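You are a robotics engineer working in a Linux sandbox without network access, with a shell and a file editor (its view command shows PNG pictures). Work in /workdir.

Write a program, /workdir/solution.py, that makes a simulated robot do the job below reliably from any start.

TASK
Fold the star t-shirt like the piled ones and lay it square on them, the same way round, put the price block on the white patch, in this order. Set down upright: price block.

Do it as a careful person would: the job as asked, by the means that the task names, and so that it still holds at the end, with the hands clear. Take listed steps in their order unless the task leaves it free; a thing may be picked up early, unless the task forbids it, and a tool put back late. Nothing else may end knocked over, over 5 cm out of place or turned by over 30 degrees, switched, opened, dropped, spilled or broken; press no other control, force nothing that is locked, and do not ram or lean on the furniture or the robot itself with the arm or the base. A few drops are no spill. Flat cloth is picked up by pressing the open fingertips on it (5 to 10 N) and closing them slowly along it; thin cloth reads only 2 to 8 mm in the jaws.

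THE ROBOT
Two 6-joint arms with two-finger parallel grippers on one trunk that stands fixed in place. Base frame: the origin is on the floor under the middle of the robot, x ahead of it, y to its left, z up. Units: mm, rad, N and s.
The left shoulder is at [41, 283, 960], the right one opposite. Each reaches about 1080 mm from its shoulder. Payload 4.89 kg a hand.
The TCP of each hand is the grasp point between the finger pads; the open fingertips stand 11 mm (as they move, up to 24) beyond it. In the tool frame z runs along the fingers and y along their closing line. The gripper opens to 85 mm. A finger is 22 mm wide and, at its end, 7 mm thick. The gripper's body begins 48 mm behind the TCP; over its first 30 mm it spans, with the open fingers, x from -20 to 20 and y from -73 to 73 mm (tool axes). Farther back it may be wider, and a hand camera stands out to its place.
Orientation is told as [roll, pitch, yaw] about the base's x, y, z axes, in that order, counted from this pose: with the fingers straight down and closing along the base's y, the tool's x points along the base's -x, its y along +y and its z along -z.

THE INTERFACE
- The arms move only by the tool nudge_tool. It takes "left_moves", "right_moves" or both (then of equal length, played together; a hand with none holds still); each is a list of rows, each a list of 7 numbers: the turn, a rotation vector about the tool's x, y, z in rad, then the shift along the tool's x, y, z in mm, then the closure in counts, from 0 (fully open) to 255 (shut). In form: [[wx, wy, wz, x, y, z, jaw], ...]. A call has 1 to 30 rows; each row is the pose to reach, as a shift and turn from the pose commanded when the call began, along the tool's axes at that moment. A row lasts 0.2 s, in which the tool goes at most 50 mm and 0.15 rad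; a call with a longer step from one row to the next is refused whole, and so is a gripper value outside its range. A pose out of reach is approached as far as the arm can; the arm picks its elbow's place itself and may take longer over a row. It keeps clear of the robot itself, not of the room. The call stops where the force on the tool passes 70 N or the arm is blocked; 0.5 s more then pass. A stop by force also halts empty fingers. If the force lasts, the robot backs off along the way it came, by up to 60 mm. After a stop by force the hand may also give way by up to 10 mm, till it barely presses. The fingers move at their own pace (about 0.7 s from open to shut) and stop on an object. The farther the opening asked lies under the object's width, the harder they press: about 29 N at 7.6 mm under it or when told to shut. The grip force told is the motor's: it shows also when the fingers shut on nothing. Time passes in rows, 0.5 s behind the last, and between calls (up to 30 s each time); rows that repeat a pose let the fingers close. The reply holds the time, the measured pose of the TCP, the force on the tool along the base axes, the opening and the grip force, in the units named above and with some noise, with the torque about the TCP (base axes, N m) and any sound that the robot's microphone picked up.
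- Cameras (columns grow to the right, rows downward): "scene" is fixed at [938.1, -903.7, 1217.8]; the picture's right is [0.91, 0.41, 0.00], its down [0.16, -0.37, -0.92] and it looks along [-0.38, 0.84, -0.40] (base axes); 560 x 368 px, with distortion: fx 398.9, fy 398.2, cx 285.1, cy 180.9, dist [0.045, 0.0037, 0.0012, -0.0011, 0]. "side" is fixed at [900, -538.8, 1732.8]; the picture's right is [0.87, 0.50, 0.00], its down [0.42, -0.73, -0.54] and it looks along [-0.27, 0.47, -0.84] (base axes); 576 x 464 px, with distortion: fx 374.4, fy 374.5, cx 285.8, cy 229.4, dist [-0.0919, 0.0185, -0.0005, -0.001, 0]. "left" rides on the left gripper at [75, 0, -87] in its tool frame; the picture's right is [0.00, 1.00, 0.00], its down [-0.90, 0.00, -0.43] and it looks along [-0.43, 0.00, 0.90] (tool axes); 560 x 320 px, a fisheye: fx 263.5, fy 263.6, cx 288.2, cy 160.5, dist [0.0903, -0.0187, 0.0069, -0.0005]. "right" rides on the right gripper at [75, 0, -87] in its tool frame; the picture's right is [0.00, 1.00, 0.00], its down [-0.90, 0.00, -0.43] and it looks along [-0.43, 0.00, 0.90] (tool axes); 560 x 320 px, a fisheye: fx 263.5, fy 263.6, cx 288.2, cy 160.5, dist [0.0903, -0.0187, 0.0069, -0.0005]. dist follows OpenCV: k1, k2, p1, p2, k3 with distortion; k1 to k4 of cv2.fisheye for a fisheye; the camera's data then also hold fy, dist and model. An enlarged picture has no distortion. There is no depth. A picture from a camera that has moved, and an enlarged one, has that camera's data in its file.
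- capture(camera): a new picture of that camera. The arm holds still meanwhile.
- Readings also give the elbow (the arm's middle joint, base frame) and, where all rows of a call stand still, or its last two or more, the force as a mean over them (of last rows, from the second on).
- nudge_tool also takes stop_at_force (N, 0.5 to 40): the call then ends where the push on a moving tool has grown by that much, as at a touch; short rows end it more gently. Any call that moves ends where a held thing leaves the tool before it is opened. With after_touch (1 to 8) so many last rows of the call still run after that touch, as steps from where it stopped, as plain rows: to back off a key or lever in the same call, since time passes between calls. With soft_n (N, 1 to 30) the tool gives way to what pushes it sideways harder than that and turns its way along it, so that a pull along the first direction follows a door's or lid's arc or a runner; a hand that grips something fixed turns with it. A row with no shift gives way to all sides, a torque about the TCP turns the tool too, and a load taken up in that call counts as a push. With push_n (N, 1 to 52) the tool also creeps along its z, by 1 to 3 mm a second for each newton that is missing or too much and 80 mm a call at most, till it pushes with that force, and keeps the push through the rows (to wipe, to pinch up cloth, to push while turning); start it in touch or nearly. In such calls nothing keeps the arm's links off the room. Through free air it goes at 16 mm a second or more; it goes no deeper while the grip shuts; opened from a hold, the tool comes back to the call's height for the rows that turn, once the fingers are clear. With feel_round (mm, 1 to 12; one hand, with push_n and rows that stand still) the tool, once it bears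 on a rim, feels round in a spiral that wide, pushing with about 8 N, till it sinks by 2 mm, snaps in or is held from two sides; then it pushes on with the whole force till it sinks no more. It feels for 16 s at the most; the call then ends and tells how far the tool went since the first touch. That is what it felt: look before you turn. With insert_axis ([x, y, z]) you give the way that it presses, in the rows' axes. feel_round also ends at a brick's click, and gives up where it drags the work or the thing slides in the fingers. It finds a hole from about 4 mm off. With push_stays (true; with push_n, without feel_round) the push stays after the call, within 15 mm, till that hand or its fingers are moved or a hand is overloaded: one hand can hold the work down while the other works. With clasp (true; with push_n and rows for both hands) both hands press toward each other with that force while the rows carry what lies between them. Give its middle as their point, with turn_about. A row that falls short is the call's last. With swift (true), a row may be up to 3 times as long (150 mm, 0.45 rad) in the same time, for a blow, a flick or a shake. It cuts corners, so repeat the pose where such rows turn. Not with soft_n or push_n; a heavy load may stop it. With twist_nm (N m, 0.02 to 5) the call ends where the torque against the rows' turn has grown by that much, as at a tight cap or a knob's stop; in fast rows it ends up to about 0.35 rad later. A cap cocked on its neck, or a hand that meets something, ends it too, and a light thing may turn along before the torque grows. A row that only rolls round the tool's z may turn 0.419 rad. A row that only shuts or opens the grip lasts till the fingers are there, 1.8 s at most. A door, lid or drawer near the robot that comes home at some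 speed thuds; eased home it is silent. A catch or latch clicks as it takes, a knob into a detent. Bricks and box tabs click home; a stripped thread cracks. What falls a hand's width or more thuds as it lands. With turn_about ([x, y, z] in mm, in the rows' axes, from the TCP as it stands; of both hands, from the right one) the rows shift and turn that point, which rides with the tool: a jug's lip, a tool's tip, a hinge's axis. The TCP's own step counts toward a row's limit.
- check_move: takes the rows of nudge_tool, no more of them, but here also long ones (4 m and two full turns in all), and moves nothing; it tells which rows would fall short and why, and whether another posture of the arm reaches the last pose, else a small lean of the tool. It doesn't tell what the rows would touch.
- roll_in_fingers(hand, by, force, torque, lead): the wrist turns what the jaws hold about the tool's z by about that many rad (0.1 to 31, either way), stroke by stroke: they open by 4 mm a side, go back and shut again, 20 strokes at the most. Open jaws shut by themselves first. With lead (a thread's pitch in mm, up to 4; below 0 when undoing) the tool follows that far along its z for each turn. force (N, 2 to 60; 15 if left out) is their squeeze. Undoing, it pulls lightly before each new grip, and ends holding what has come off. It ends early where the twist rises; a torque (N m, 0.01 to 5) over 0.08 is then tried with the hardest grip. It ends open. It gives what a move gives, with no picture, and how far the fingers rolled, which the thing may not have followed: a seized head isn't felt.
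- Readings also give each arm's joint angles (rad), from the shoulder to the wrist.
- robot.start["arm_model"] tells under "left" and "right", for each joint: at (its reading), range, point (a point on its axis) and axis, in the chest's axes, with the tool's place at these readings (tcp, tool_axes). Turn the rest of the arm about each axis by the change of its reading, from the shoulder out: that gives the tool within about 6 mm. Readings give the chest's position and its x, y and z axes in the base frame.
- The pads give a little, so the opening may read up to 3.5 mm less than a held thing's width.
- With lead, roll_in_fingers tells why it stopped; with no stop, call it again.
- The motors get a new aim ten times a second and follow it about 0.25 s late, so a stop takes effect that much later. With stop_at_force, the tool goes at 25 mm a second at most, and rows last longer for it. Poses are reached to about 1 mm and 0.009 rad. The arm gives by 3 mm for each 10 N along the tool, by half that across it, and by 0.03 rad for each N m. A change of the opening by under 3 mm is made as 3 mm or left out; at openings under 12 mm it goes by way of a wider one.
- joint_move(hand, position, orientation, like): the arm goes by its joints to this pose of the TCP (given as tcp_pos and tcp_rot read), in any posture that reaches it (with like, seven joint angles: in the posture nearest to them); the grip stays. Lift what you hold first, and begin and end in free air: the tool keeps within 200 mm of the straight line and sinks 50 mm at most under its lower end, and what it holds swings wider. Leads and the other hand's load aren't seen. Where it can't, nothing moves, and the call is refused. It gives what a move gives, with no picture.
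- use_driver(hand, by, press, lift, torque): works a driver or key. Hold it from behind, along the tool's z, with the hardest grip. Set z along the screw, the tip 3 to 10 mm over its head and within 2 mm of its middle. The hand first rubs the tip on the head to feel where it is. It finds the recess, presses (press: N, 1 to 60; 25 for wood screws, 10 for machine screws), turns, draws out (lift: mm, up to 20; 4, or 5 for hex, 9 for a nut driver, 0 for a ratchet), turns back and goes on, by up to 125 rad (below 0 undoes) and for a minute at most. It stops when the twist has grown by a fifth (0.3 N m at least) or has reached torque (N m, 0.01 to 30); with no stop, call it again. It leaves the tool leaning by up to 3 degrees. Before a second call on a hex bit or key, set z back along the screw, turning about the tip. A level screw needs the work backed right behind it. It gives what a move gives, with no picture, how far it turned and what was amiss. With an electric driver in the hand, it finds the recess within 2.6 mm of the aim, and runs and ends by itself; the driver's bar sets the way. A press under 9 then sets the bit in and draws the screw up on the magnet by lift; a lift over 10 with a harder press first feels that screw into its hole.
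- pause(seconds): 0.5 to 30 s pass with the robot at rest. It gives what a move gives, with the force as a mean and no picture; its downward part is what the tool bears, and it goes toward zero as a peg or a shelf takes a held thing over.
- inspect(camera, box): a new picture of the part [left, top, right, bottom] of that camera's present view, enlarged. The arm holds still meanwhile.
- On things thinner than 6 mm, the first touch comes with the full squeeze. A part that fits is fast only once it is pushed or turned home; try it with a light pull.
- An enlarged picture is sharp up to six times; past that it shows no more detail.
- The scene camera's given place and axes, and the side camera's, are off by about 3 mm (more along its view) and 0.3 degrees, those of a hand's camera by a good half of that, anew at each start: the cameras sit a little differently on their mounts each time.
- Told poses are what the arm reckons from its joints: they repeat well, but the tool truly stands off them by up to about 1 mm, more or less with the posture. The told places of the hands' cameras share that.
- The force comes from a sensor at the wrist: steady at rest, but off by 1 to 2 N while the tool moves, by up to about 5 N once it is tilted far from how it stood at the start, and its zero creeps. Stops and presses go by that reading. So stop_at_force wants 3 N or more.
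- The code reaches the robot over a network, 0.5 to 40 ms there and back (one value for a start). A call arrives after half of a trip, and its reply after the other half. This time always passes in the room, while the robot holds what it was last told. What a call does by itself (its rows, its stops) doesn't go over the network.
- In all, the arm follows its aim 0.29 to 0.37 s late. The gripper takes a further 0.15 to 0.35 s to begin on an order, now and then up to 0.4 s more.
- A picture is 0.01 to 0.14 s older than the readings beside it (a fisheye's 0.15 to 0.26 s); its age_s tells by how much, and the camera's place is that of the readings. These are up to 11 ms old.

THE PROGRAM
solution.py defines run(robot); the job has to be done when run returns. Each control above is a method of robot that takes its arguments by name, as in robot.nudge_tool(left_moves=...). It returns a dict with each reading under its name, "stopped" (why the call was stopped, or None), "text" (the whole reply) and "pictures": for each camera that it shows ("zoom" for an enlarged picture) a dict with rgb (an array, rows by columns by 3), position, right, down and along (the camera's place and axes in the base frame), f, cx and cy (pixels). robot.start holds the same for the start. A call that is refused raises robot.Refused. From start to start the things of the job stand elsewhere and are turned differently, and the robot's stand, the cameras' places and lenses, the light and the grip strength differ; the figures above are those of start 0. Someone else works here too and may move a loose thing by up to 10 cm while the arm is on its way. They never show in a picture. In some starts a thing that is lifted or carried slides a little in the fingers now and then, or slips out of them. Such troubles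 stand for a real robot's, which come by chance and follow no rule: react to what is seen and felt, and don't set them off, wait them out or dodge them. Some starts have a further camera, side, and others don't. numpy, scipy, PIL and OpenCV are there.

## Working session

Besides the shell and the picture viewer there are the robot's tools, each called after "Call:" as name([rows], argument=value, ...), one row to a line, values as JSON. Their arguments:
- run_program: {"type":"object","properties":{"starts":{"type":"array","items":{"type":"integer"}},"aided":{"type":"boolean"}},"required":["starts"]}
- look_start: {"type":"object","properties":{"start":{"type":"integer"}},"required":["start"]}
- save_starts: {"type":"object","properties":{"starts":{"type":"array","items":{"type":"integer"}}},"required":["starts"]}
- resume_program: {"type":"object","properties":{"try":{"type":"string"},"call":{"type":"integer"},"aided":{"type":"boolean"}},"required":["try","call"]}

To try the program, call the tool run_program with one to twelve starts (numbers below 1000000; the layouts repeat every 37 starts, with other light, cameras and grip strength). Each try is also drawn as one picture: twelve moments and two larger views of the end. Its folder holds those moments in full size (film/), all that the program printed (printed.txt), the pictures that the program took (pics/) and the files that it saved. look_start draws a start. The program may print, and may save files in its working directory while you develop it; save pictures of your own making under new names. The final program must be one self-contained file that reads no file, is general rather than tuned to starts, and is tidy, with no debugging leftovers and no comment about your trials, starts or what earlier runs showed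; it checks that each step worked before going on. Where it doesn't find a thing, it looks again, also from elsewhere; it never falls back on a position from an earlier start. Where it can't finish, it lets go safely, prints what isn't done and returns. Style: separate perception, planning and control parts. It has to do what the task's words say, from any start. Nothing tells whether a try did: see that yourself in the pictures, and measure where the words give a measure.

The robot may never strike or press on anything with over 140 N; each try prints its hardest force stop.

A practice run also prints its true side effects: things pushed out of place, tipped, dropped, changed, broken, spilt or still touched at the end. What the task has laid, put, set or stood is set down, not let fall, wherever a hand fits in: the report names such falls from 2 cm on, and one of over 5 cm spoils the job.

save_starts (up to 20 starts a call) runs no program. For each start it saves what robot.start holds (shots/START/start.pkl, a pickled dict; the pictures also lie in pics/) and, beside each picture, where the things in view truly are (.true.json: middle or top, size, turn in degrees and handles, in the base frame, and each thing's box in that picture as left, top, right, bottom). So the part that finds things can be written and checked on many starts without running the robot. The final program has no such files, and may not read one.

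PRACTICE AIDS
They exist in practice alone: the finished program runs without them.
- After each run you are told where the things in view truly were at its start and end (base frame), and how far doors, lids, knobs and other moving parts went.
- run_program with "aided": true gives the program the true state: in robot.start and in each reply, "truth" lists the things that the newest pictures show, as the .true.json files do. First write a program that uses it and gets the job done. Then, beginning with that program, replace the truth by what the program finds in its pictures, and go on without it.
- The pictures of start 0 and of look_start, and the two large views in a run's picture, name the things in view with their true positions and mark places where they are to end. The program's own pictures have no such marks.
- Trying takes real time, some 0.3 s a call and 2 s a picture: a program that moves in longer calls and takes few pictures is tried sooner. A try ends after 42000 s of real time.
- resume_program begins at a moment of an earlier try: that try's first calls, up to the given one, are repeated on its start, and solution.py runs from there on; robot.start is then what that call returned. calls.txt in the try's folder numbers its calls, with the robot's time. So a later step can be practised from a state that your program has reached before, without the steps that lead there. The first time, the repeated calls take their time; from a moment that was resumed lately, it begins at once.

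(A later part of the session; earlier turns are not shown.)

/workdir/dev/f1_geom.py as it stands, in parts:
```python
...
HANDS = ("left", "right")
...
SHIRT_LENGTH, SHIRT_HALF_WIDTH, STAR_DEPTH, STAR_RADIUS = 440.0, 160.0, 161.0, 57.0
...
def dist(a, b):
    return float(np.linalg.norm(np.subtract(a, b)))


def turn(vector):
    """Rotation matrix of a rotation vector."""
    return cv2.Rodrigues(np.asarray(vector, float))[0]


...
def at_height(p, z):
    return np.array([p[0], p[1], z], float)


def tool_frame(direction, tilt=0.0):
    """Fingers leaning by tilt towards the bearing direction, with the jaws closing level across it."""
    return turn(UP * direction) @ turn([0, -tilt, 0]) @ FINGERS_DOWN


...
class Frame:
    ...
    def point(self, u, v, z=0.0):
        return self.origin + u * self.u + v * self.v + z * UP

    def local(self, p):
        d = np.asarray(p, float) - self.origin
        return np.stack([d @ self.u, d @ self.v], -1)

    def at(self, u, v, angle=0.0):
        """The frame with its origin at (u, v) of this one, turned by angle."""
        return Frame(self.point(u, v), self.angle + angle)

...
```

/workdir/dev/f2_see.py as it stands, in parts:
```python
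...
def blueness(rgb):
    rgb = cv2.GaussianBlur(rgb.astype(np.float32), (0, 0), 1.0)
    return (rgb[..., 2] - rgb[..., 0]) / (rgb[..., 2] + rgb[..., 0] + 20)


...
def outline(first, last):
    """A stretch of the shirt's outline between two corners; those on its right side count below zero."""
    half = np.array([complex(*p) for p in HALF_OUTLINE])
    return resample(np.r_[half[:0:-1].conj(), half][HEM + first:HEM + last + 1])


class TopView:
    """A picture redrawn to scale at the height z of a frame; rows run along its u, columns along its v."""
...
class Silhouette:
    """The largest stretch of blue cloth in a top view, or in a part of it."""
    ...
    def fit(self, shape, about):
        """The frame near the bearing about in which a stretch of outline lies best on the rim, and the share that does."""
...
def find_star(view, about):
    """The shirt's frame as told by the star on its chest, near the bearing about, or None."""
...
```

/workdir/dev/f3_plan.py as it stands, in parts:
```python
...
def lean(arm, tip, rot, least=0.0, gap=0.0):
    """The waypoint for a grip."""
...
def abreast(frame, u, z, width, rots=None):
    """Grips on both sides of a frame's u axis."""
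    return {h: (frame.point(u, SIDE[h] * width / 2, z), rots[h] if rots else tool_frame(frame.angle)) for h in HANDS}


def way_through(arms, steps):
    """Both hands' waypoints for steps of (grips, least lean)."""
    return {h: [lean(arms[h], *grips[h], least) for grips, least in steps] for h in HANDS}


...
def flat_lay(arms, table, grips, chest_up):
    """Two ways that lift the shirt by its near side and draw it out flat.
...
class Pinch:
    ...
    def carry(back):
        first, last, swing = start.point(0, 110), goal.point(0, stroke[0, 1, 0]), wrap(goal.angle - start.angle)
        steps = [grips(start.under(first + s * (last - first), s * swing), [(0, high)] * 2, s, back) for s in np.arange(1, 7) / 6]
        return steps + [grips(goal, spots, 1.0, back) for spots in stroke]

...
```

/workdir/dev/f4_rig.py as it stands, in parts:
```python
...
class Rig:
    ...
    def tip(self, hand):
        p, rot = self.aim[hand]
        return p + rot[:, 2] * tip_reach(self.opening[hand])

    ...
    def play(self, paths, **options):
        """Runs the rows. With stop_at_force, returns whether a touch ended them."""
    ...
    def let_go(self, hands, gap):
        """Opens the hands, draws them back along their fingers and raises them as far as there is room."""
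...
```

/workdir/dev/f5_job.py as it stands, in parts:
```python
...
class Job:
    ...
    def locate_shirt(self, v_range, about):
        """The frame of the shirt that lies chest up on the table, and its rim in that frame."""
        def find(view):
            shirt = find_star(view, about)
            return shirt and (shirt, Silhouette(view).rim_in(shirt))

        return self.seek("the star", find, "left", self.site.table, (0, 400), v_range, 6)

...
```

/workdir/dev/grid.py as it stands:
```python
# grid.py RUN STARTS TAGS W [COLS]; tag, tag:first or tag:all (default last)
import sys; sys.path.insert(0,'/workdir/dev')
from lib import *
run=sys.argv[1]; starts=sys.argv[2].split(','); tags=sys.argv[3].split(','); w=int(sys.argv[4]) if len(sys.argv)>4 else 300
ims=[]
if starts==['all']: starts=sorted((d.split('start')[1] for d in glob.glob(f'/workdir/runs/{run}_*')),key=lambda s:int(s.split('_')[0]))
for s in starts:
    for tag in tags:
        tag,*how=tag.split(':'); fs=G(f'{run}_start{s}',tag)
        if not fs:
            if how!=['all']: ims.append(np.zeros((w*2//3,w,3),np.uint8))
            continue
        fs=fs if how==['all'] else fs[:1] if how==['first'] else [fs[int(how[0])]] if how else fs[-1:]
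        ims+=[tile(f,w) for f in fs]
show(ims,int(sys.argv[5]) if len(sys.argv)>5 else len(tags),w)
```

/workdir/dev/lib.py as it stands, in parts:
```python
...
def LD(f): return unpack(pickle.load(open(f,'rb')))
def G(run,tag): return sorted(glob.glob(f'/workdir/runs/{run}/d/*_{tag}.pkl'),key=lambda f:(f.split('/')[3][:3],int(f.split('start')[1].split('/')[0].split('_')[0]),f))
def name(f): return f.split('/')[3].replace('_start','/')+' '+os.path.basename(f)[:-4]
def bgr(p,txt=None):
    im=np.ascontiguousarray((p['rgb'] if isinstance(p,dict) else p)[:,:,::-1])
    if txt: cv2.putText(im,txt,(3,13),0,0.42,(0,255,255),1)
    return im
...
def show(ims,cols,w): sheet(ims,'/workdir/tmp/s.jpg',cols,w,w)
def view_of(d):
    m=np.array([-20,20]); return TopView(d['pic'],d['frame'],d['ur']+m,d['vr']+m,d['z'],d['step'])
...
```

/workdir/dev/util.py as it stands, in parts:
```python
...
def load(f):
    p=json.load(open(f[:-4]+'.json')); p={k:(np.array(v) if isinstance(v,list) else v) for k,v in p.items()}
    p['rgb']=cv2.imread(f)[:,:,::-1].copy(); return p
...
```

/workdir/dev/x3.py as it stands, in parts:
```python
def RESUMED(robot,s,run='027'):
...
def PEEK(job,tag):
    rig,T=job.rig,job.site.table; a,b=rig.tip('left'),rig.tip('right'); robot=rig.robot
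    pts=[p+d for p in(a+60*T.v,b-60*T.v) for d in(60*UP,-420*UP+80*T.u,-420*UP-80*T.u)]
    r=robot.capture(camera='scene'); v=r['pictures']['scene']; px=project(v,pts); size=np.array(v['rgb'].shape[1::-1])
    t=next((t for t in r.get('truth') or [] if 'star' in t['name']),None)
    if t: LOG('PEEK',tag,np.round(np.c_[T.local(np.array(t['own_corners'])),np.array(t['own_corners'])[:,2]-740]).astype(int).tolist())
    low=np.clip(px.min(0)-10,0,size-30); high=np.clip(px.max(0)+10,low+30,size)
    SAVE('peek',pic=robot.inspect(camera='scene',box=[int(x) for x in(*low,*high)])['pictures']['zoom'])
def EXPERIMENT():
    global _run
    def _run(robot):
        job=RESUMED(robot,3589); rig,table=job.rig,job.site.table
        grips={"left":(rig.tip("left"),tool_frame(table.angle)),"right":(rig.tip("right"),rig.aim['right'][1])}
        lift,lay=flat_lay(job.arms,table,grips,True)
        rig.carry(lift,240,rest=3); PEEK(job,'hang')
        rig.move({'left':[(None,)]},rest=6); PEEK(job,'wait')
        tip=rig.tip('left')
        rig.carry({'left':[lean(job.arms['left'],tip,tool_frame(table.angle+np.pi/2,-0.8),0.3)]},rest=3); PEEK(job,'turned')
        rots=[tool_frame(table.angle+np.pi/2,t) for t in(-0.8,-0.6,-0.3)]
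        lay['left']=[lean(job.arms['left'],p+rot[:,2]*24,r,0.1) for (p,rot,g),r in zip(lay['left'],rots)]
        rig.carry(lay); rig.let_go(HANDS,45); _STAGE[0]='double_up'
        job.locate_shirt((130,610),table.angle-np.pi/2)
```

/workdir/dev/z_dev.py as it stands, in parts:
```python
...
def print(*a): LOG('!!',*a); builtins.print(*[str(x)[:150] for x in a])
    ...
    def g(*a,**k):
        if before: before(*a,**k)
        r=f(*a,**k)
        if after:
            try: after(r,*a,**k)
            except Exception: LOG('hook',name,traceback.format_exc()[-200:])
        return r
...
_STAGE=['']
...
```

View /workdir/tmp/s.jpg

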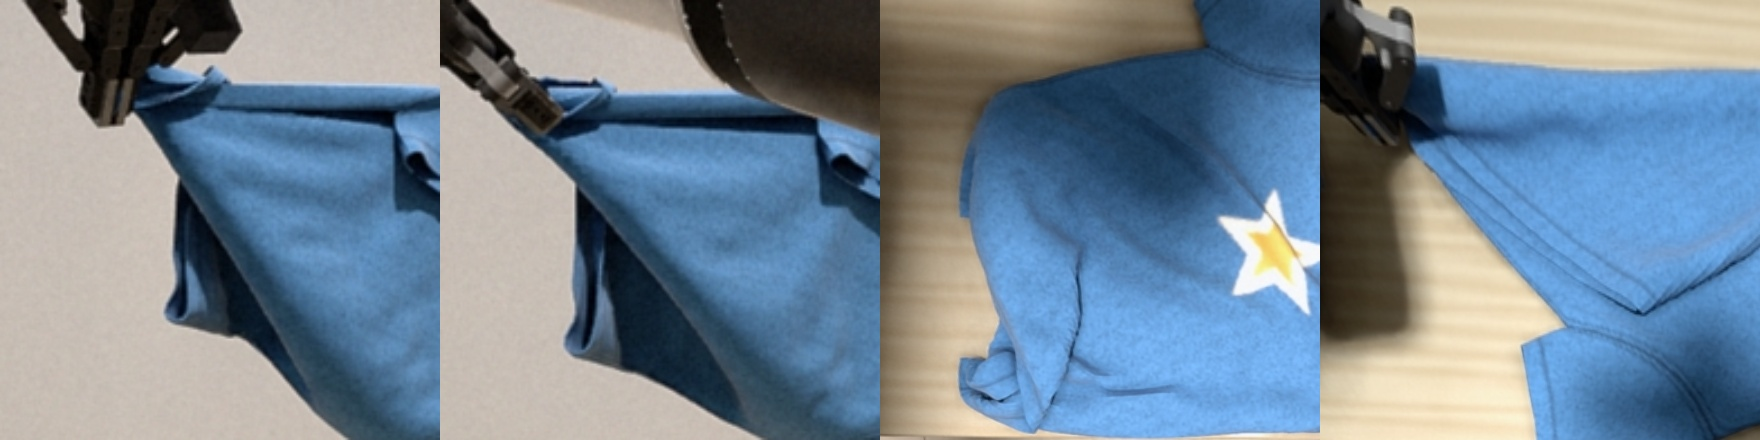

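```bash
cd /workdir; python3 - <<'E'
s=open('dev/x3.py').read(); s=s[:s.index('def EXPERIMENT')]; open('dev/x3.py','w').write(s)
open('dev/x4.py','w').write('''
def EXPERIMENT():
    global _run
    def _run(robot):
        job=RESUMED(robot,3589); rig,table,arms=job.rig,job.site.table,job.arms
        grips={"left":(rig.tip("left"),tool_frame(table.angle)),"right":(rig.tip("right"),rig.aim['right'][1])}
        lift,lay=flat_lay(job.arms,table,grips,True)
        rots = {"left": tool_frame(table.angle), "right": tool_frame(table.angle + np.pi / 2)}
        steep=way_through(arms,[({"left":(table.point(260,470,560),rots['left']),"right":(table.point(240,320,330),rots['right'])},0.6)])
        rig.carry({h:[lift[h][0],steep[h][0]] for h in HANDS},240,rest=3); PEEK(job,'steep')
        rig.carry({h:lift[h][2:] for h in HANDS},240,rest=3); PEEK(job,'hang')
        rig.carry(lay); rig.let_go(HANDS,45); _STAGE[0]='double_up'
        job.locate_shirt((130,610),table.angle-np.pi/2)
''')
E
cd dev; ./build.sh f1_geom.py f2_see.py f3_plan.py f4_rig.py f5_job.py z_dev.py x3.py x4.py
```

```text
built
```

Call:
resume_program(try="027_start3589", call=86, aided=true)

```text
start 3589: the program ran to its end; ended at 150 s after 13 calls; force stops 0; side effects: none; picture: runs/029_start3589/film.png
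truly, at the start (base frame, mm): blue star t-shirt middle [835.0, 458.0, 778.0], its own corners (two of the hem, then the upper outer ends) [[775.0, 491.0, 746.0], [824.0, 464.0, 745.0], [816.0, 362.0, 745.0], [822.0, 558.0, 749.0]], the middle of its top edge [912.0, 412.0, 745.0], 21% lying open; price block middle [723.0, -442.0, 755.0], turned 123.0 degrees; white patch top [652.0, -204.0, 748.0], turned -90.0 degrees; black stall board middle [790.0, -204.0, 744.0], turned -90.0 degrees; folded blue t-shirt middle [825.0, -209.0, 779.0], turned -89.0 degrees; folded blue t-shirt middle [835.0, -205.0, 758.0], turned -91.0 degrees; white tub middle [828.0, 458.0, 780.0], turned -118.0 degrees
truly, at the end (base frame, mm): blue star t-shirt middle [740.0, 162.0, 749.0], its own corners (two of the hem, then the upper outer ends) [[795.0, 302.0, 748.0], [621.0, 360.0, 742.0], [672.0, 71.0, 741.0], [983.0, 119.0, 747.0]], the middle of its top edge [761.0, -2.0, 743.0], 61% lying open; price block middle [723.0, -442.0, 755.0], turned 123.0 degrees; white patch top [652.0, -204.0, 748.0], turned -90.0 degrees; folded blue t-shirt middle [825.0, -209.0, 779.0], turned -89.0 degrees; black stall board middle [790.0, -204.0, 744.0], turned -90.0 degrees; folded blue t-shirt middle [835.0, -205.0, 758.0], turned -91.0 degrees
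```

```bash
cd /workdir; cut -c1-170 runs/029_start3589/log.txt; python3 dev/grid.py 029 3589 peek:all,double_up 420 4
```

```text
   t=137.6 r=59 n=15 l:[845, 268, 1320] F[0.9, 0.8, -1.1] gap 2.1 r:[827, 109, 1090] F[-1.0, 1.7, 0.5] gap 2.3  
PEEK steep [[232, 407, 372], [240, 470, 568], [211, 409, 299], [289, 379, 138]]
   t=139.9 r=84 n=8 l:[964, 376, 1160] F[0.9, -2.2, -0.6] gap 2.1 r:[962, 2, 1158] F[-2.0, 4.3, 1.1] gap 2.3  
PEEK hang [[429, 521, 255], [360, 578, 408], [348, 272, 325], [407, 335, 50]]
   t=143.7 r=123 n=15 l:[611, 373, 787] F[0.3, -1.6, -0.3] gap 2.1 r:[615, 4, 786] F[0.2, 2.4, 0.5] gap 2.3  
   t=147.0 r=144 n=9 l:[605, 374, 916] F[0.3, 0.3, -0.3] gap 44.7 r:[611, -1, 916] F[-0.2, 0.5, -0.2] gap 45.1  
   t=150.3 r=146 n=13 l:[746, 164, 1205] F[-0.3, 0.3, 0.1] gap 85.3 r:[601, -225, 982] F[0.3, 0.1, -0.2] gap 85.3  
   truth [[198, 506], [25, 565], [74, 276], [385, 322], [162, 202]] 0.61 top 42.0
seek the star [([761, -35, 741], -82.5), '']
```

View /workdir/tmp/s.jpg

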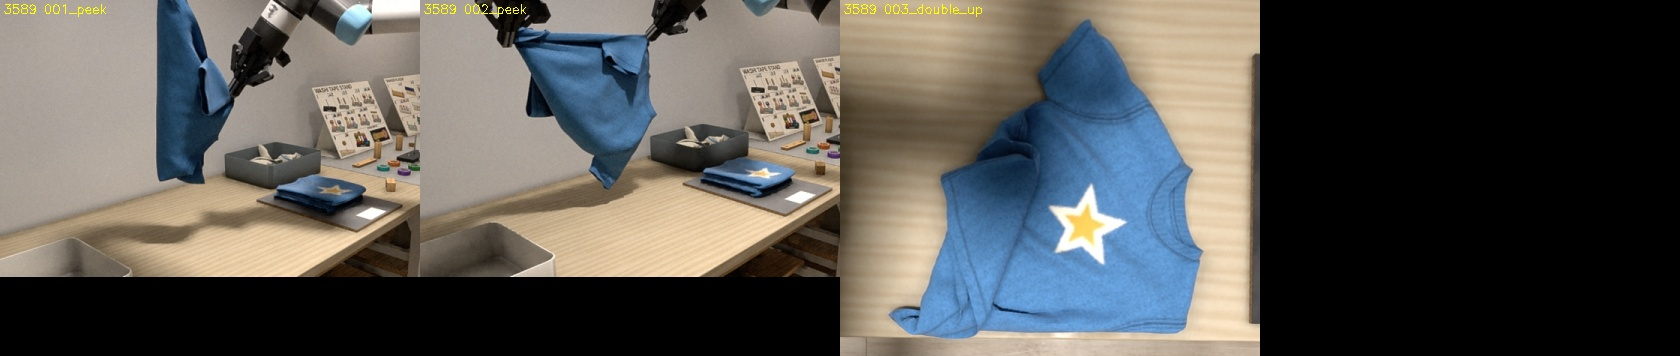

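```bash
cd /workdir; cat > tmp/t_hem.py <<'E'
import sys; sys.path.insert(0,'/workdir/dev')
from lib import *
for run in sys.argv[1].split(','):
  for dd in sorted(glob.glob(f'/workdir/runs/{run}_*')):
    out=[]
    for f in sorted(glob.glob(dd+'/d/*.pkl')):
        tag=os.path.basename(f)[4:-4]
        if tag in('hang','lay_flat','double_up'):
            d=pickle.load(open(f,'rb')); t=d['truth']
            if isinstance(t,list): t=next((x for x in t if 'star' in x['name']),None)
            if not t: continue
            oc=np.array(t['own_corners']); out.append(f"{dict(hang='h',lay_flat='ASK',double_up='FLAT')[tag]}{dist(oc[0],oc[1]):.0f}")
            if tag=='hang' and d['tip'] is not None: e=np.linalg.norm(oc-d['tip'],axis=1); out[-1]+=f"({e.argmin()}:{e.min():.0f})"
    print(dd[-4:],' '.join(out)[:330])
E
python3 tmp/t_hem.py 027
```

```text
3589 h136(3:62) h174(1:9) ASK204 FLAT151 h104(2:109) h76(1:74) h50(1:68) h124(3:156) h123(3:64) h71(0:3) ASK76 h105(1:69) h169(3:33) h169(3:65) h168(3:26) h169(3:6) ASK204
3592 h101(3:5) h166(1:3) ASK239 FLAT264 h76(1:7) h167(3:116) h76(1:7) ASK241
3596 h111(3:18) h89(3:61) h93 h93(2:127) h94 h93(3:62) h225(3:12) ASK282 h135(3:12) h206(1:7) ASK207 FLAT202
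3599 h111(3:21) h169(1:9) ASK262 h265(3:17) h209(1:9) ASK220 FLAT264
3600 h99(3:124) h99(2:136) h99(2:133) h99(3:126) h100(3:125) h100(2:136) h100(2:133) h100(3:125) h100(2:132) h100(2:135) h100(2:133) h100(3:123) h100(2:132) h100(2:135) h100(2:133) h100(3:123) h100(2:132) h100(2:135) h100(2:132) h100(3:125)
3604 h107(3:14) h165(1:4) ASK243 FLAT241 h27(2:119) h27(2:134) h27(2:61) h24(2:83) h25(0:60) h25(0:61) h26(0:55) ASK9
3605 h115(3:15) h214(1:3) ASK223 h125(0:14) h226(2:34) h99(0:27) ASK186 h142(2:10) h180(0:3) ASK157 h221(2:53) h192(0:4) ASK223 FLAT159
3606 h165(3:12) h154(1:4) ASK246 FLAT269 h38(2:113) h96(1:84) ASK151 h35(3:80) h104(1:19) ASK273 h47(3:9) h186(1:6) ASK228 FLAT266
3611 h118(3:16) h205(1:6) ASK210 FLAT289 h93(2:82) h93(2:83) h93(2:24) h168(0:41) h216(2:4) ASK239
3612 h110(3:13) h161(1:5) h192(3:4) ASK277 h187(0:5) ASK233 FLAT207 h181(3:11) h127(1:5) ASK277 FLAT314 FLAT314 FLAT314
3622 h117(3:19) h171(1:4) ASK235 FLAT234 h218(2:9) h162(0:1) ASK240 h239(2:5) h200(0:6) ASK236 h225(2:30) h170(0:9) ASK198
3624 h114(3:11) h197(1:3) ASK213 FLAT240 h221(3:106) h221(3:106) h221(3:14) h193(1:33) h223(3:14) ASK258 h176(2:15) h177(0:4) ASK239 FLAT150
```

```bash
cd /workdir; cat > dev/x4.py <<'E'

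def EXPERIMENT():
    global _run
    def _run(robot):
        job=RESUMED(robot,3589); rig,table,arms=job.rig,job.site.table,job.arms
        grips={"left":(rig.tip("left"),tool_frame(table.angle)),"right":(rig.tip("right"),rig.aim['right'][1])}
        lift,lay=flat_lay(job.arms,table,grips,True)
        rots = {"left": tool_frame(table.angle), "right": tool_frame(table.angle + np.pi / 2)}
        near=way_through(arms,[(abreast(table.at(0,395),120,440,362,rots),0.0)])
        rig.carry({h:[lift[h][0],near[h][0]] for h in HANDS},240,rest=3); PEEK(job,'near')
        def shake(d):
            rig.play({h:[(rig.aim[h][0]+k*d,rig.aim[h][1],0) for k in(1,0,-1,0,1,0,-1,0,0,0,0,0)] for h in HANDS},swift=True)
        tip=rig.tip('left')
        rig.carry({'left':[lean(arms['left'],tip,tool_frame(table.angle,-0.6))]},rest=3); PEEK(job,'rolled')
        rig.carry({'left':[lean(arms['left'],tip,tool_frame(table.angle+np.pi/2,-1.2),0.2)]},rest=3); PEEK(job,'turned')
        shake(70*table.u); PEEK(job,'shaken')
        rig.carry({'left':[(None,rig.aim['left'][1]@turn([0,0,-1.5]))]},rest=3); PEEK(job,'more')
        rig.carry({'left':[(None,rig.aim['left'][1]@turn([0,0,-1.2]))]},rest=3); PEEK(job,'more')
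E
cd dev; ./build.sh f1_geom.py f2_see.py f3_plan.py f4_rig.py f5_job.py z_dev.py x3.py x4.py
```

```text
built
```

Call:
resume_program(try="027_start3589", call=86, aided=true)

```text
start 3589: the program ran to its end; ended at 144 s after 10 calls; force stops 0; side effects: fair tee is still touched; picture: runs/030_start3589/film.png
truly, at the start (base frame, mm): blue star t-shirt middle [835.0, 458.0, 778.0], its own corners (two of the hem, then the upper outer ends) [[775.0, 491.0, 746.0], [824.0, 464.0, 745.0], [816.0, 362.0, 745.0], [822.0, 558.0, 749.0]], the middle of its top edge [912.0, 412.0, 745.0], 21% lying open; price block middle [723.0, -442.0, 755.0], turned 123.0 degrees; white patch top [652.0, -204.0, 748.0], turned -90.0 degrees; black stall board middle [790.0, -204.0, 744.0], turned -90.0 degrees; folded blue t-shirt middle [825.0, -209.0, 779.0], turned -89.0 degrees; folded blue t-shirt middle [835.0, -205.0, 758.0], turned -91.0 degrees; white tub middle [828.0, 458.0, 780.0], turned -118.0 degrees
truly, at the end (base frame, mm): blue star t-shirt middle [781.0, 187.0, 1047.0], its own corners (two of the hem, then the upper outer ends) [[876.0, 394.0, 956.0], [783.0, 381.0, 1200.0], [721.0, 74.0, 1108.0], [817.0, 104.0, 824.0]], the middle of its top edge [740.0, 7.0, 1037.0], 21% lying open; price block middle [723.0, -442.0, 755.0], turned 123.0 degrees; white patch top [652.0, -204.0, 748.0], turned -90.0 degrees
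 raise Trouble(f"a move ended early: {stopped or 'a pose is out of reach'}")
<run_path>.Trouble: a move ended early: a pose is out of reach
```

```bash
cd /workdir; cut -c1-170 runs/030_start3589/log.txt; python3 dev/grid.py 030 3589 peek:all 480 3
```

```text
   t=137.4 r=57 n=14 l:[717, 370, 1205] F[0.2, -2.0, -0.4] gap 2.1 r:[716, 9, 1205] F[-0.3, 2.1, -0.4] gap 2.3  
PEEK near [[144, 551, 261], [107, 575, 459], [88, 270, 362], [155, 331, 85]]
   t=139.4 r=75 n=6 l:[725, 371, 1204] F[-0.3, -2.1, 0.1] gap 2.1  
PEEK rolled [[145, 551, 255], [114, 574, 462], [89, 269, 360], [161, 323, 83]]
   t=143.1 r=115 n=15 l:[715, 391, 1189] F[0.5, -3.7, -0.3] gap 2.1  
PEEK turned [[177, 612, 212], [117, 584, 460], [85, 274, 369], [161, 323, 83]]
   t=144.3 r=126 n=12 l:[785, 392, 1189] F[-0.1, -4.5, -0.3] gap 2.1 r:[738, 10, 1204] F[0.6, 4.8, 0.0] gap 2.3  f reach, approached as far as the arm can: row 1 (row 1: 
left joints allow a turn about the tool's z of: [3.491, -2.443]
right joints allow a turn about the tool's z of: [4.189,
!!  raise Trouble(f"a move ended early: {stopped or 'a pose is out of reach'}")
<run_path>.Trouble: a move ended early: a pose is out of reach

Traceback (most recent call last):
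  File "solution.py", line 1533, in run
    _run(robot)
    ~~~~^^^^^^^
  File "solution.py", line 1568, in _run
    shake(70*table.u); PEEK(job,'shaken')
    ~~~~~^^^^^^^^^^^^
  File "solution.py", line 1564, in shake
    rig.play({h:[(rig.aim[h][0]+k*d,rig.aim[h][1],0) for k in(1,0,-1,0,1,0,-1,0,0,0,0,0)] for h in HANDS},swift=True)
    ~~~~~~~~^^^^^^^^^^^^^^^^^^^^^^^^^^^^^^^^^^^^^^^^^^^^^^^^^^^^^^^^^^^^^^^^^^^^^^^^^^^^^^^^^^^^^^^^^^^^^^^^^^^^^^^^^
  File "solution.py", line 889, in play
    raise Trouble(f"a move ended early: {stopped or 'a pose is out of reach'}")
<run_path>.Trouble: a move ended early: a pose is out of reach
```

View /workdir/tmp/s.jpg

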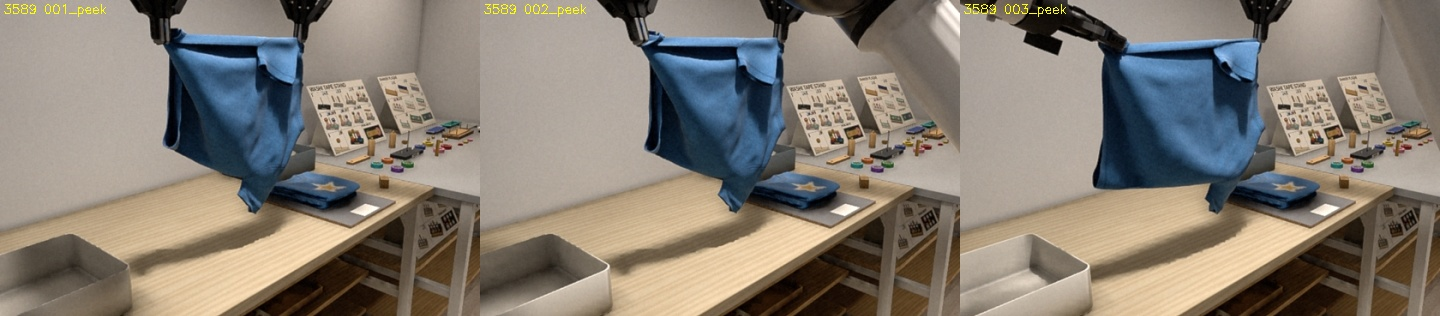

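```bash
cd /workdir; cat > dev/x4.py <<'E'

def EXPERIMENT():
    global _run
    def _run(robot):
        job=RESUMED(robot,3589); rig,table,arms=job.rig,job.site.table,job.arms
        grips={"left":(rig.tip("left"),tool_frame(table.angle+1.0,-0.3)),"right":(rig.tip("right"),rig.aim['right'][1])}
        rots=lambda t:{"left": tool_frame(table.angle+2.0,-t), "right": tool_frame(table.angle + np.pi / 2)}
        lane,width,held,far=table.at(0,395),356,dist(grips["left"][0], grips["right"][0]) - 16,380
        raised = {h: (at_height(tip, table.origin[2] + 150), rot) for h, (tip, rot) in grips.items()}
        def way(steps): return {h:[lean(arms[h],*g[h],least*(h=='right')) for g,least in steps] for h in HANDS}
        rig.carry(way([(raised,0.2),(abreast(lane,far-60,400,held,rots(1.15)),0.5),(abreast(lane,far,400,width,rots(1.15)),0.6)]),240,rest=3); PEEK(job,'hang')
        rig.carry(way([(abreast(lane,u,z,width,rots(t)),least) for u,z,least,t in((far,370,0.6,1.15),(100,70,0.4,0.95),(20,22,0.2,0.5))]))
        rig.let_go(HANDS,45); _STAGE[0]='double_up'
        job.locate_shirt((130,610),table.angle-np.pi/2)
E
cd dev; ./build.sh f1_geom.py f2_see.py f3_plan.py f4_rig.py f5_job.py z_dev.py x3.py x4.py
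```

```text
built
```

Call:
resume_program(try="027_start3589", call=86, aided=true)

```text
start 3589: the program ran to its end; ended at 150 s after 10 calls; force stops 0; side effects: none; picture: runs/031_start3589/film.png
truly, at the start (base frame, mm): blue star t-shirt middle [835.0, 458.0, 778.0], its own corners (two of the hem, then the upper outer ends) [[775.0, 491.0, 746.0], [824.0, 464.0, 745.0], [816.0, 362.0, 745.0], [822.0, 558.0, 749.0]], the middle of its top edge [912.0, 412.0, 745.0], 21% lying open; price block middle [723.0, -442.0, 755.0], turned 123.0 degrees; white patch top [652.0, -204.0, 748.0], turned -90.0 degrees; black stall board middle [790.0, -204.0, 744.0], turned -90.0 degrees; folded blue t-shirt middle [825.0, -209.0, 779.0], turned -89.0 degrees; folded blue t-shirt middle [835.0, -205.0, 758.0], turned -91.0 degrees; white tub middle [828.0, 458.0, 780.0], turned -118.0 degrees
truly, at the end (base frame, mm): blue star t-shirt middle [738.0, 190.0, 744.0], its own corners (two of the hem, then the upper outer ends) [[863.0, 413.0, 743.0], [568.0, 385.0, 719.0], [661.0, 77.0, 741.0], [970.0, 137.0, 753.0]], the middle of its top edge [752.0, 10.0, 742.0], 82% lying open; price block middle [723.0, -442.0, 755.0], turned 123.0 degrees; white patch top [652.0, -204.0, 748.0], turned -90.0 degrees; folded blue t-shirt middle [825.0, -209.0, 779.0], turned -89.0 degrees; black stall board middle [790.0, -204.0, 744.0], turned -90.0 degrees; folded blue t-shirt middle [835.0, -205.0, 758.0], turned -91.0 degrees
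```

```bash
cd /workdir; cut -c1-170 runs/031_start3589/log.txt; python3 dev/grid.py 031 3589 peek:all,double_up 420 3
```

```text
   t=138.9 r=79 n=22 l:[968, 389, 1150] F[0.7, -2.3, -0.6] gap 2.1 r:[963, 8, 1158] F[-2.2, 5.0, 0.9] gap 2.3  
PEEK hang [[383, 587, 115], [377, 581, 421], [345, 276, 327], [375, 319, 40]]
   t=142.9 r=115 n=16 l:[612, 377, 784] F[0.8, -1.8, -0.1] gap 2.1 r:[615, 10, 786] F[-0.3, 2.8, 0.3] gap 2.3  
   t=146.2 r=147 n=9 l:[605, 390, 911] F[0.7, 0.1, -0.4] gap 45.1 r:[610, 5, 916] F[0.0, 0.6, -0.1] gap 45.1  
   t=150.3 r=151 n=17 l:[746, 164, 1204] F[-0.3, 0.2, 0.1] gap 85.3 r:[600, -225, 982] F[0.3, 0.0, -0.2] gap 85.3  
   truth [[267, 616], [-28, 590], [63, 282], [372, 340], [153, 214]] 0.82 top 26.0
seek the star [([754, -32, 741], -84.8), '']
```

View /workdir/tmp/s.jpg

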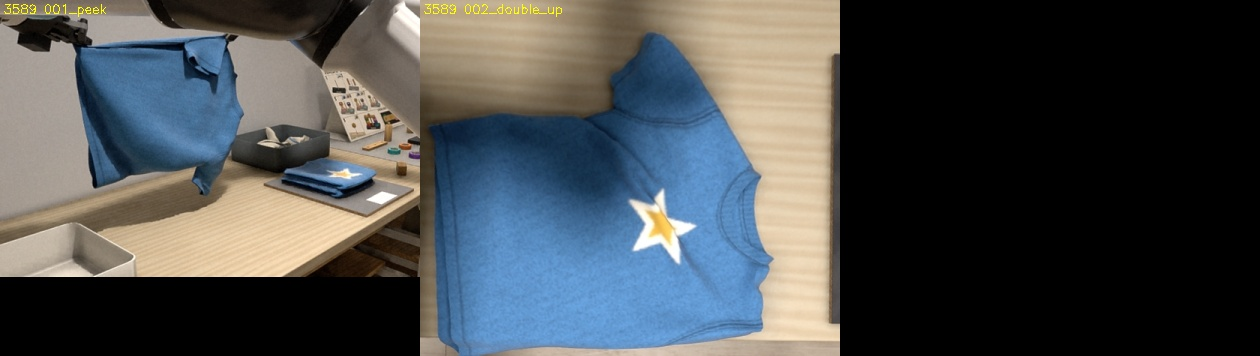

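```bash
cd /workdir; cat > tmp/t_pr.py <<'E'
import sys; sys.path.insert(0,'/workdir/dev')
from lib import *
def print_area(s):
    v=s.view
    cloth=ndimage.binary_fill_holes(np.pad(s.mask|~v.seen&(v.u>300),((0,1),(0,0)),constant_values=True))[:-1]&v.seen
    inner=ndimage.binary_erosion(cloth,iterations=int(10/v.step),border_value=1)
    return np.sum((blueness(v.rgb)<0.1)&inner)*v.step**2
def old(s): return np.sum((blueness(s.view.rgb) < 0.1) & (s.depth > 10)) * s.view.step**2
for run in('025','026','027'):
  out=[]
  for f in G(run+'_*','lay_flat'):
    d=LD(f); T=d['T']; s=Silhouette(view_of(d)); _,a=s.fit(outline(-8,-1),T.angle-2.43); _,b=s.fit(outline(1,8),T.angle+2.43)
    if a>max(0.8,b+0.15):
        v=TopView(d['pic'],T,(-30,440),(120,600),5); 
        out.append(f"{name(f)[4:12]}:{old(s):.0f}/{old(Silhouette(v)):.0f}/u{v.u[v.seen[:,150],150].max():.0f}")
  print(run,' '.join(out))
out=[]
for run in('025','026','027'):
  for dd in sorted(glob.glob(f'/workdir/runs/{run}_*')):
    fs=sorted(glob.glob(dd+'/d/*_piled.pkl'))
    if not fs: continue
    d=LD(fs[-1]); v=view_of(d); S=find_star(v,d['frame'].angle); s=Silhouette(v)
    z=S.at(-STAR_DEPTH,0).local(v.points[(blueness(v.rgb)<0.1)&(s.depth>3)])@[1,1j]
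    out.append(f"{dd[-4:]}:{len(z)*2.25:.0f}/{abs(((z-z.mean())**2).sum())/(abs(z-z.mean())**2).sum():.2f}/{abs((z**5).sum())/(abs(z)**5).sum():.2f}")
print(' '.join(out))
E
python3 tmp/t_pr.py
```

```text
025 3481 010:3607/3607/u440 3482 010:3848/3848/u440 3483 010:4124/4124/u440 3485 010:3994/3994/u440 3491 010:4079/4079/u440 3496 010:3825/3825/u440 3496 011:3802/3802/u440 3496 021:137/137/u440 3496 028:0/0/u440 3498 010:3562/3562/u440 3502 010:4041/4041/u440 3506 011:4223/4223/u440 3507 010:4410/4410/u440 3507 029:0/0/u440 3512 010:3953/3953/u440 3513 010:4147/4147/u440
026 3515 010:4048/4048/u440 3515 017:1080/1080/u440 3515 022:0/0/u440 3515 027:0/0/u440 3517 010:4354/4354/u440 3517 026:0/0/u440 3521 010:4221/4221/u440 3524 010:4219/4219/u440 3524 017:3942/3942/u440 3525 010:4122/4122/u440 3525 031:0/0/u440 3526 012:0/0/u440 3526 022:511/511/u440 3526 027:0/0/u440 3527 014:3974/3974/u440 3531 017:832/832/u440 3531 022:0/0/u440 3531 027:3942/3942/u440 3533 010:3974/3974/u440 3535 010:3800/3800/u440 3538 010:4210/4210/u440 3538 017:1233/1233/u440 3564 014:4115/4115/u440 3564 015:4070/4070/u440
027 3589 012:279/279/u440 3592 010:4034/4034/u440 3596 023:4370/4370/u440 3599 010:3802/3802/u440 3599 013:3845/3845/u440 3604 011:4228/4228/u440 3605 010:3884/3884/u440 3605 022:0/0/u440 3606 012:848/848/u440 3606 025:2362/2362/u440 3611 010:4030/4030/u440 3612 016:0/0/u440 3612 021:0/0/u440 3622 010:3924/3924/u440 3622 014:0/0/u440 3622 017:0/0/u440 3624 010:4255/4255/u440 3624 023:0/0/u440
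3481:3553/0.06/0.82 3483:3917/0.03/0.77 3485:3658/0.05/0.79 3491:4043/0.06/0.77 3498:3026/0.12/0.82 3502:3958/0.10/0.79 3506:3697/0.05/0.81 3507:4144/0.11/0.79 3512:3895/0.02/0.79 3513:3780/0.04/0.76 3517:3604/0.09/0.76 3521:4138/0.06/0.80 3524:3931/0.05/0.81 3525:3974/0.10/0.80 3527:3989/0.04/0.80 3533:3769/0.16/0.74 3535:3152/0.06/0.78 3564:3575/0.03/0.79 3592:2794/0.24/0.74 3596:4329/0.02/0.80 3599:0/nan/nan 3604:3614/0.12/0.78 3611:3746/0.05/0.80/workdir/tmp/t_pr.py:24: RuntimeWarning: Mean of empty slice.
  out.append(f"{dd[-4:]}:{len(z)*2.25:.0f}/{abs(((z-z.mean())**2).sum())/(abs(z-z.mean())**2).sum():.2f}/{abs((z**5).sum())/(abs(z)**5).sum():.2f}")
numpy/_core/_methods.py:144: RuntimeWarning: invalid value encountered in scalar divide
  ret = ret.dtype.type(ret / rcount)
/workdir/tmp/t_pr.py:24: RuntimeWarning: invalid value encountered in scalar divide
  out.append(f"{dd[-4:]}:{len(z)*2.25:.0f}/{abs(((z-z.mean())**2).sum())/(abs(z-z.mean())**2).sum():.2f}/{abs((z**5).sum())/(abs(z)**5).sum():.2f}")
```

```bash
cd /workdir; cat > tmp/t_pr.py <<'E'
import sys; sys.path.insert(0,'/workdir/dev')
from lib import *
def print_area(silhouette):
    view = silhouette.view
    cloth = ndimage.binary_fill_holes(silhouette.depth > -12)
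    inner = ndimage.distance_transform_edt(cloth) * view.step > 22
    return np.sum((blueness(view.rgb) < 0.1) & inner) * view.step**2
for run in('023','025','026','027'):
  out=[]
  for f in G(run+'_*','lay_flat'):
    d=LD(f); T=d['T']; v=view_of(d); s=Silhouette(v); F,a=s.fit(outline(-8,-1),T.angle-2.43); _,b=s.fit(outline(1,8),T.angle+2.43)
    if a>max(0.8,b+0.15):
        t=next((x for x in d['truth'] or [] if 'star' in x['name']),None); k='?' if not t else 'BA23'[int(T.local(np.array(t['own_corners']))[:,1].argmax())]
        out.append(f"{k}{print_area(s):.0f}{'*' if find_star(v,F.angle) else ''}")
  print(run,' '.join(out))
E
python3 tmp/t_pr.py; python3 - <<'E'
import sys; sys.path.insert(0,'/workdir/dev')
from lib import *
ims=[]
for f in G('023_start3444','board')[:2]:
    for p in LD(f)['pics']: ims.append(bgr(p))
show(ims,4,420)
E
```

```text
023 
025 A3643* A3848* A4126* A3994* A4082* A4066* A4014* A137 B16 A3562* A4100* A4223* A4520* B18* A4012* A4147*
026 A4190* A1150 B29 A4370* A4365* A4678* A4385* A4401* A3942* A4268* B81 B45 A536 B99 A3976* A837 B54 A3962* A4072* A3800* A4383* A1280 A4180* A4070*
027 A580 A4232* A4457* A3802* A3982* A4367* A3958* B230 A868 A2459* A4061* B36 A4246* A4100* B14 B0 A4255* B164
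```

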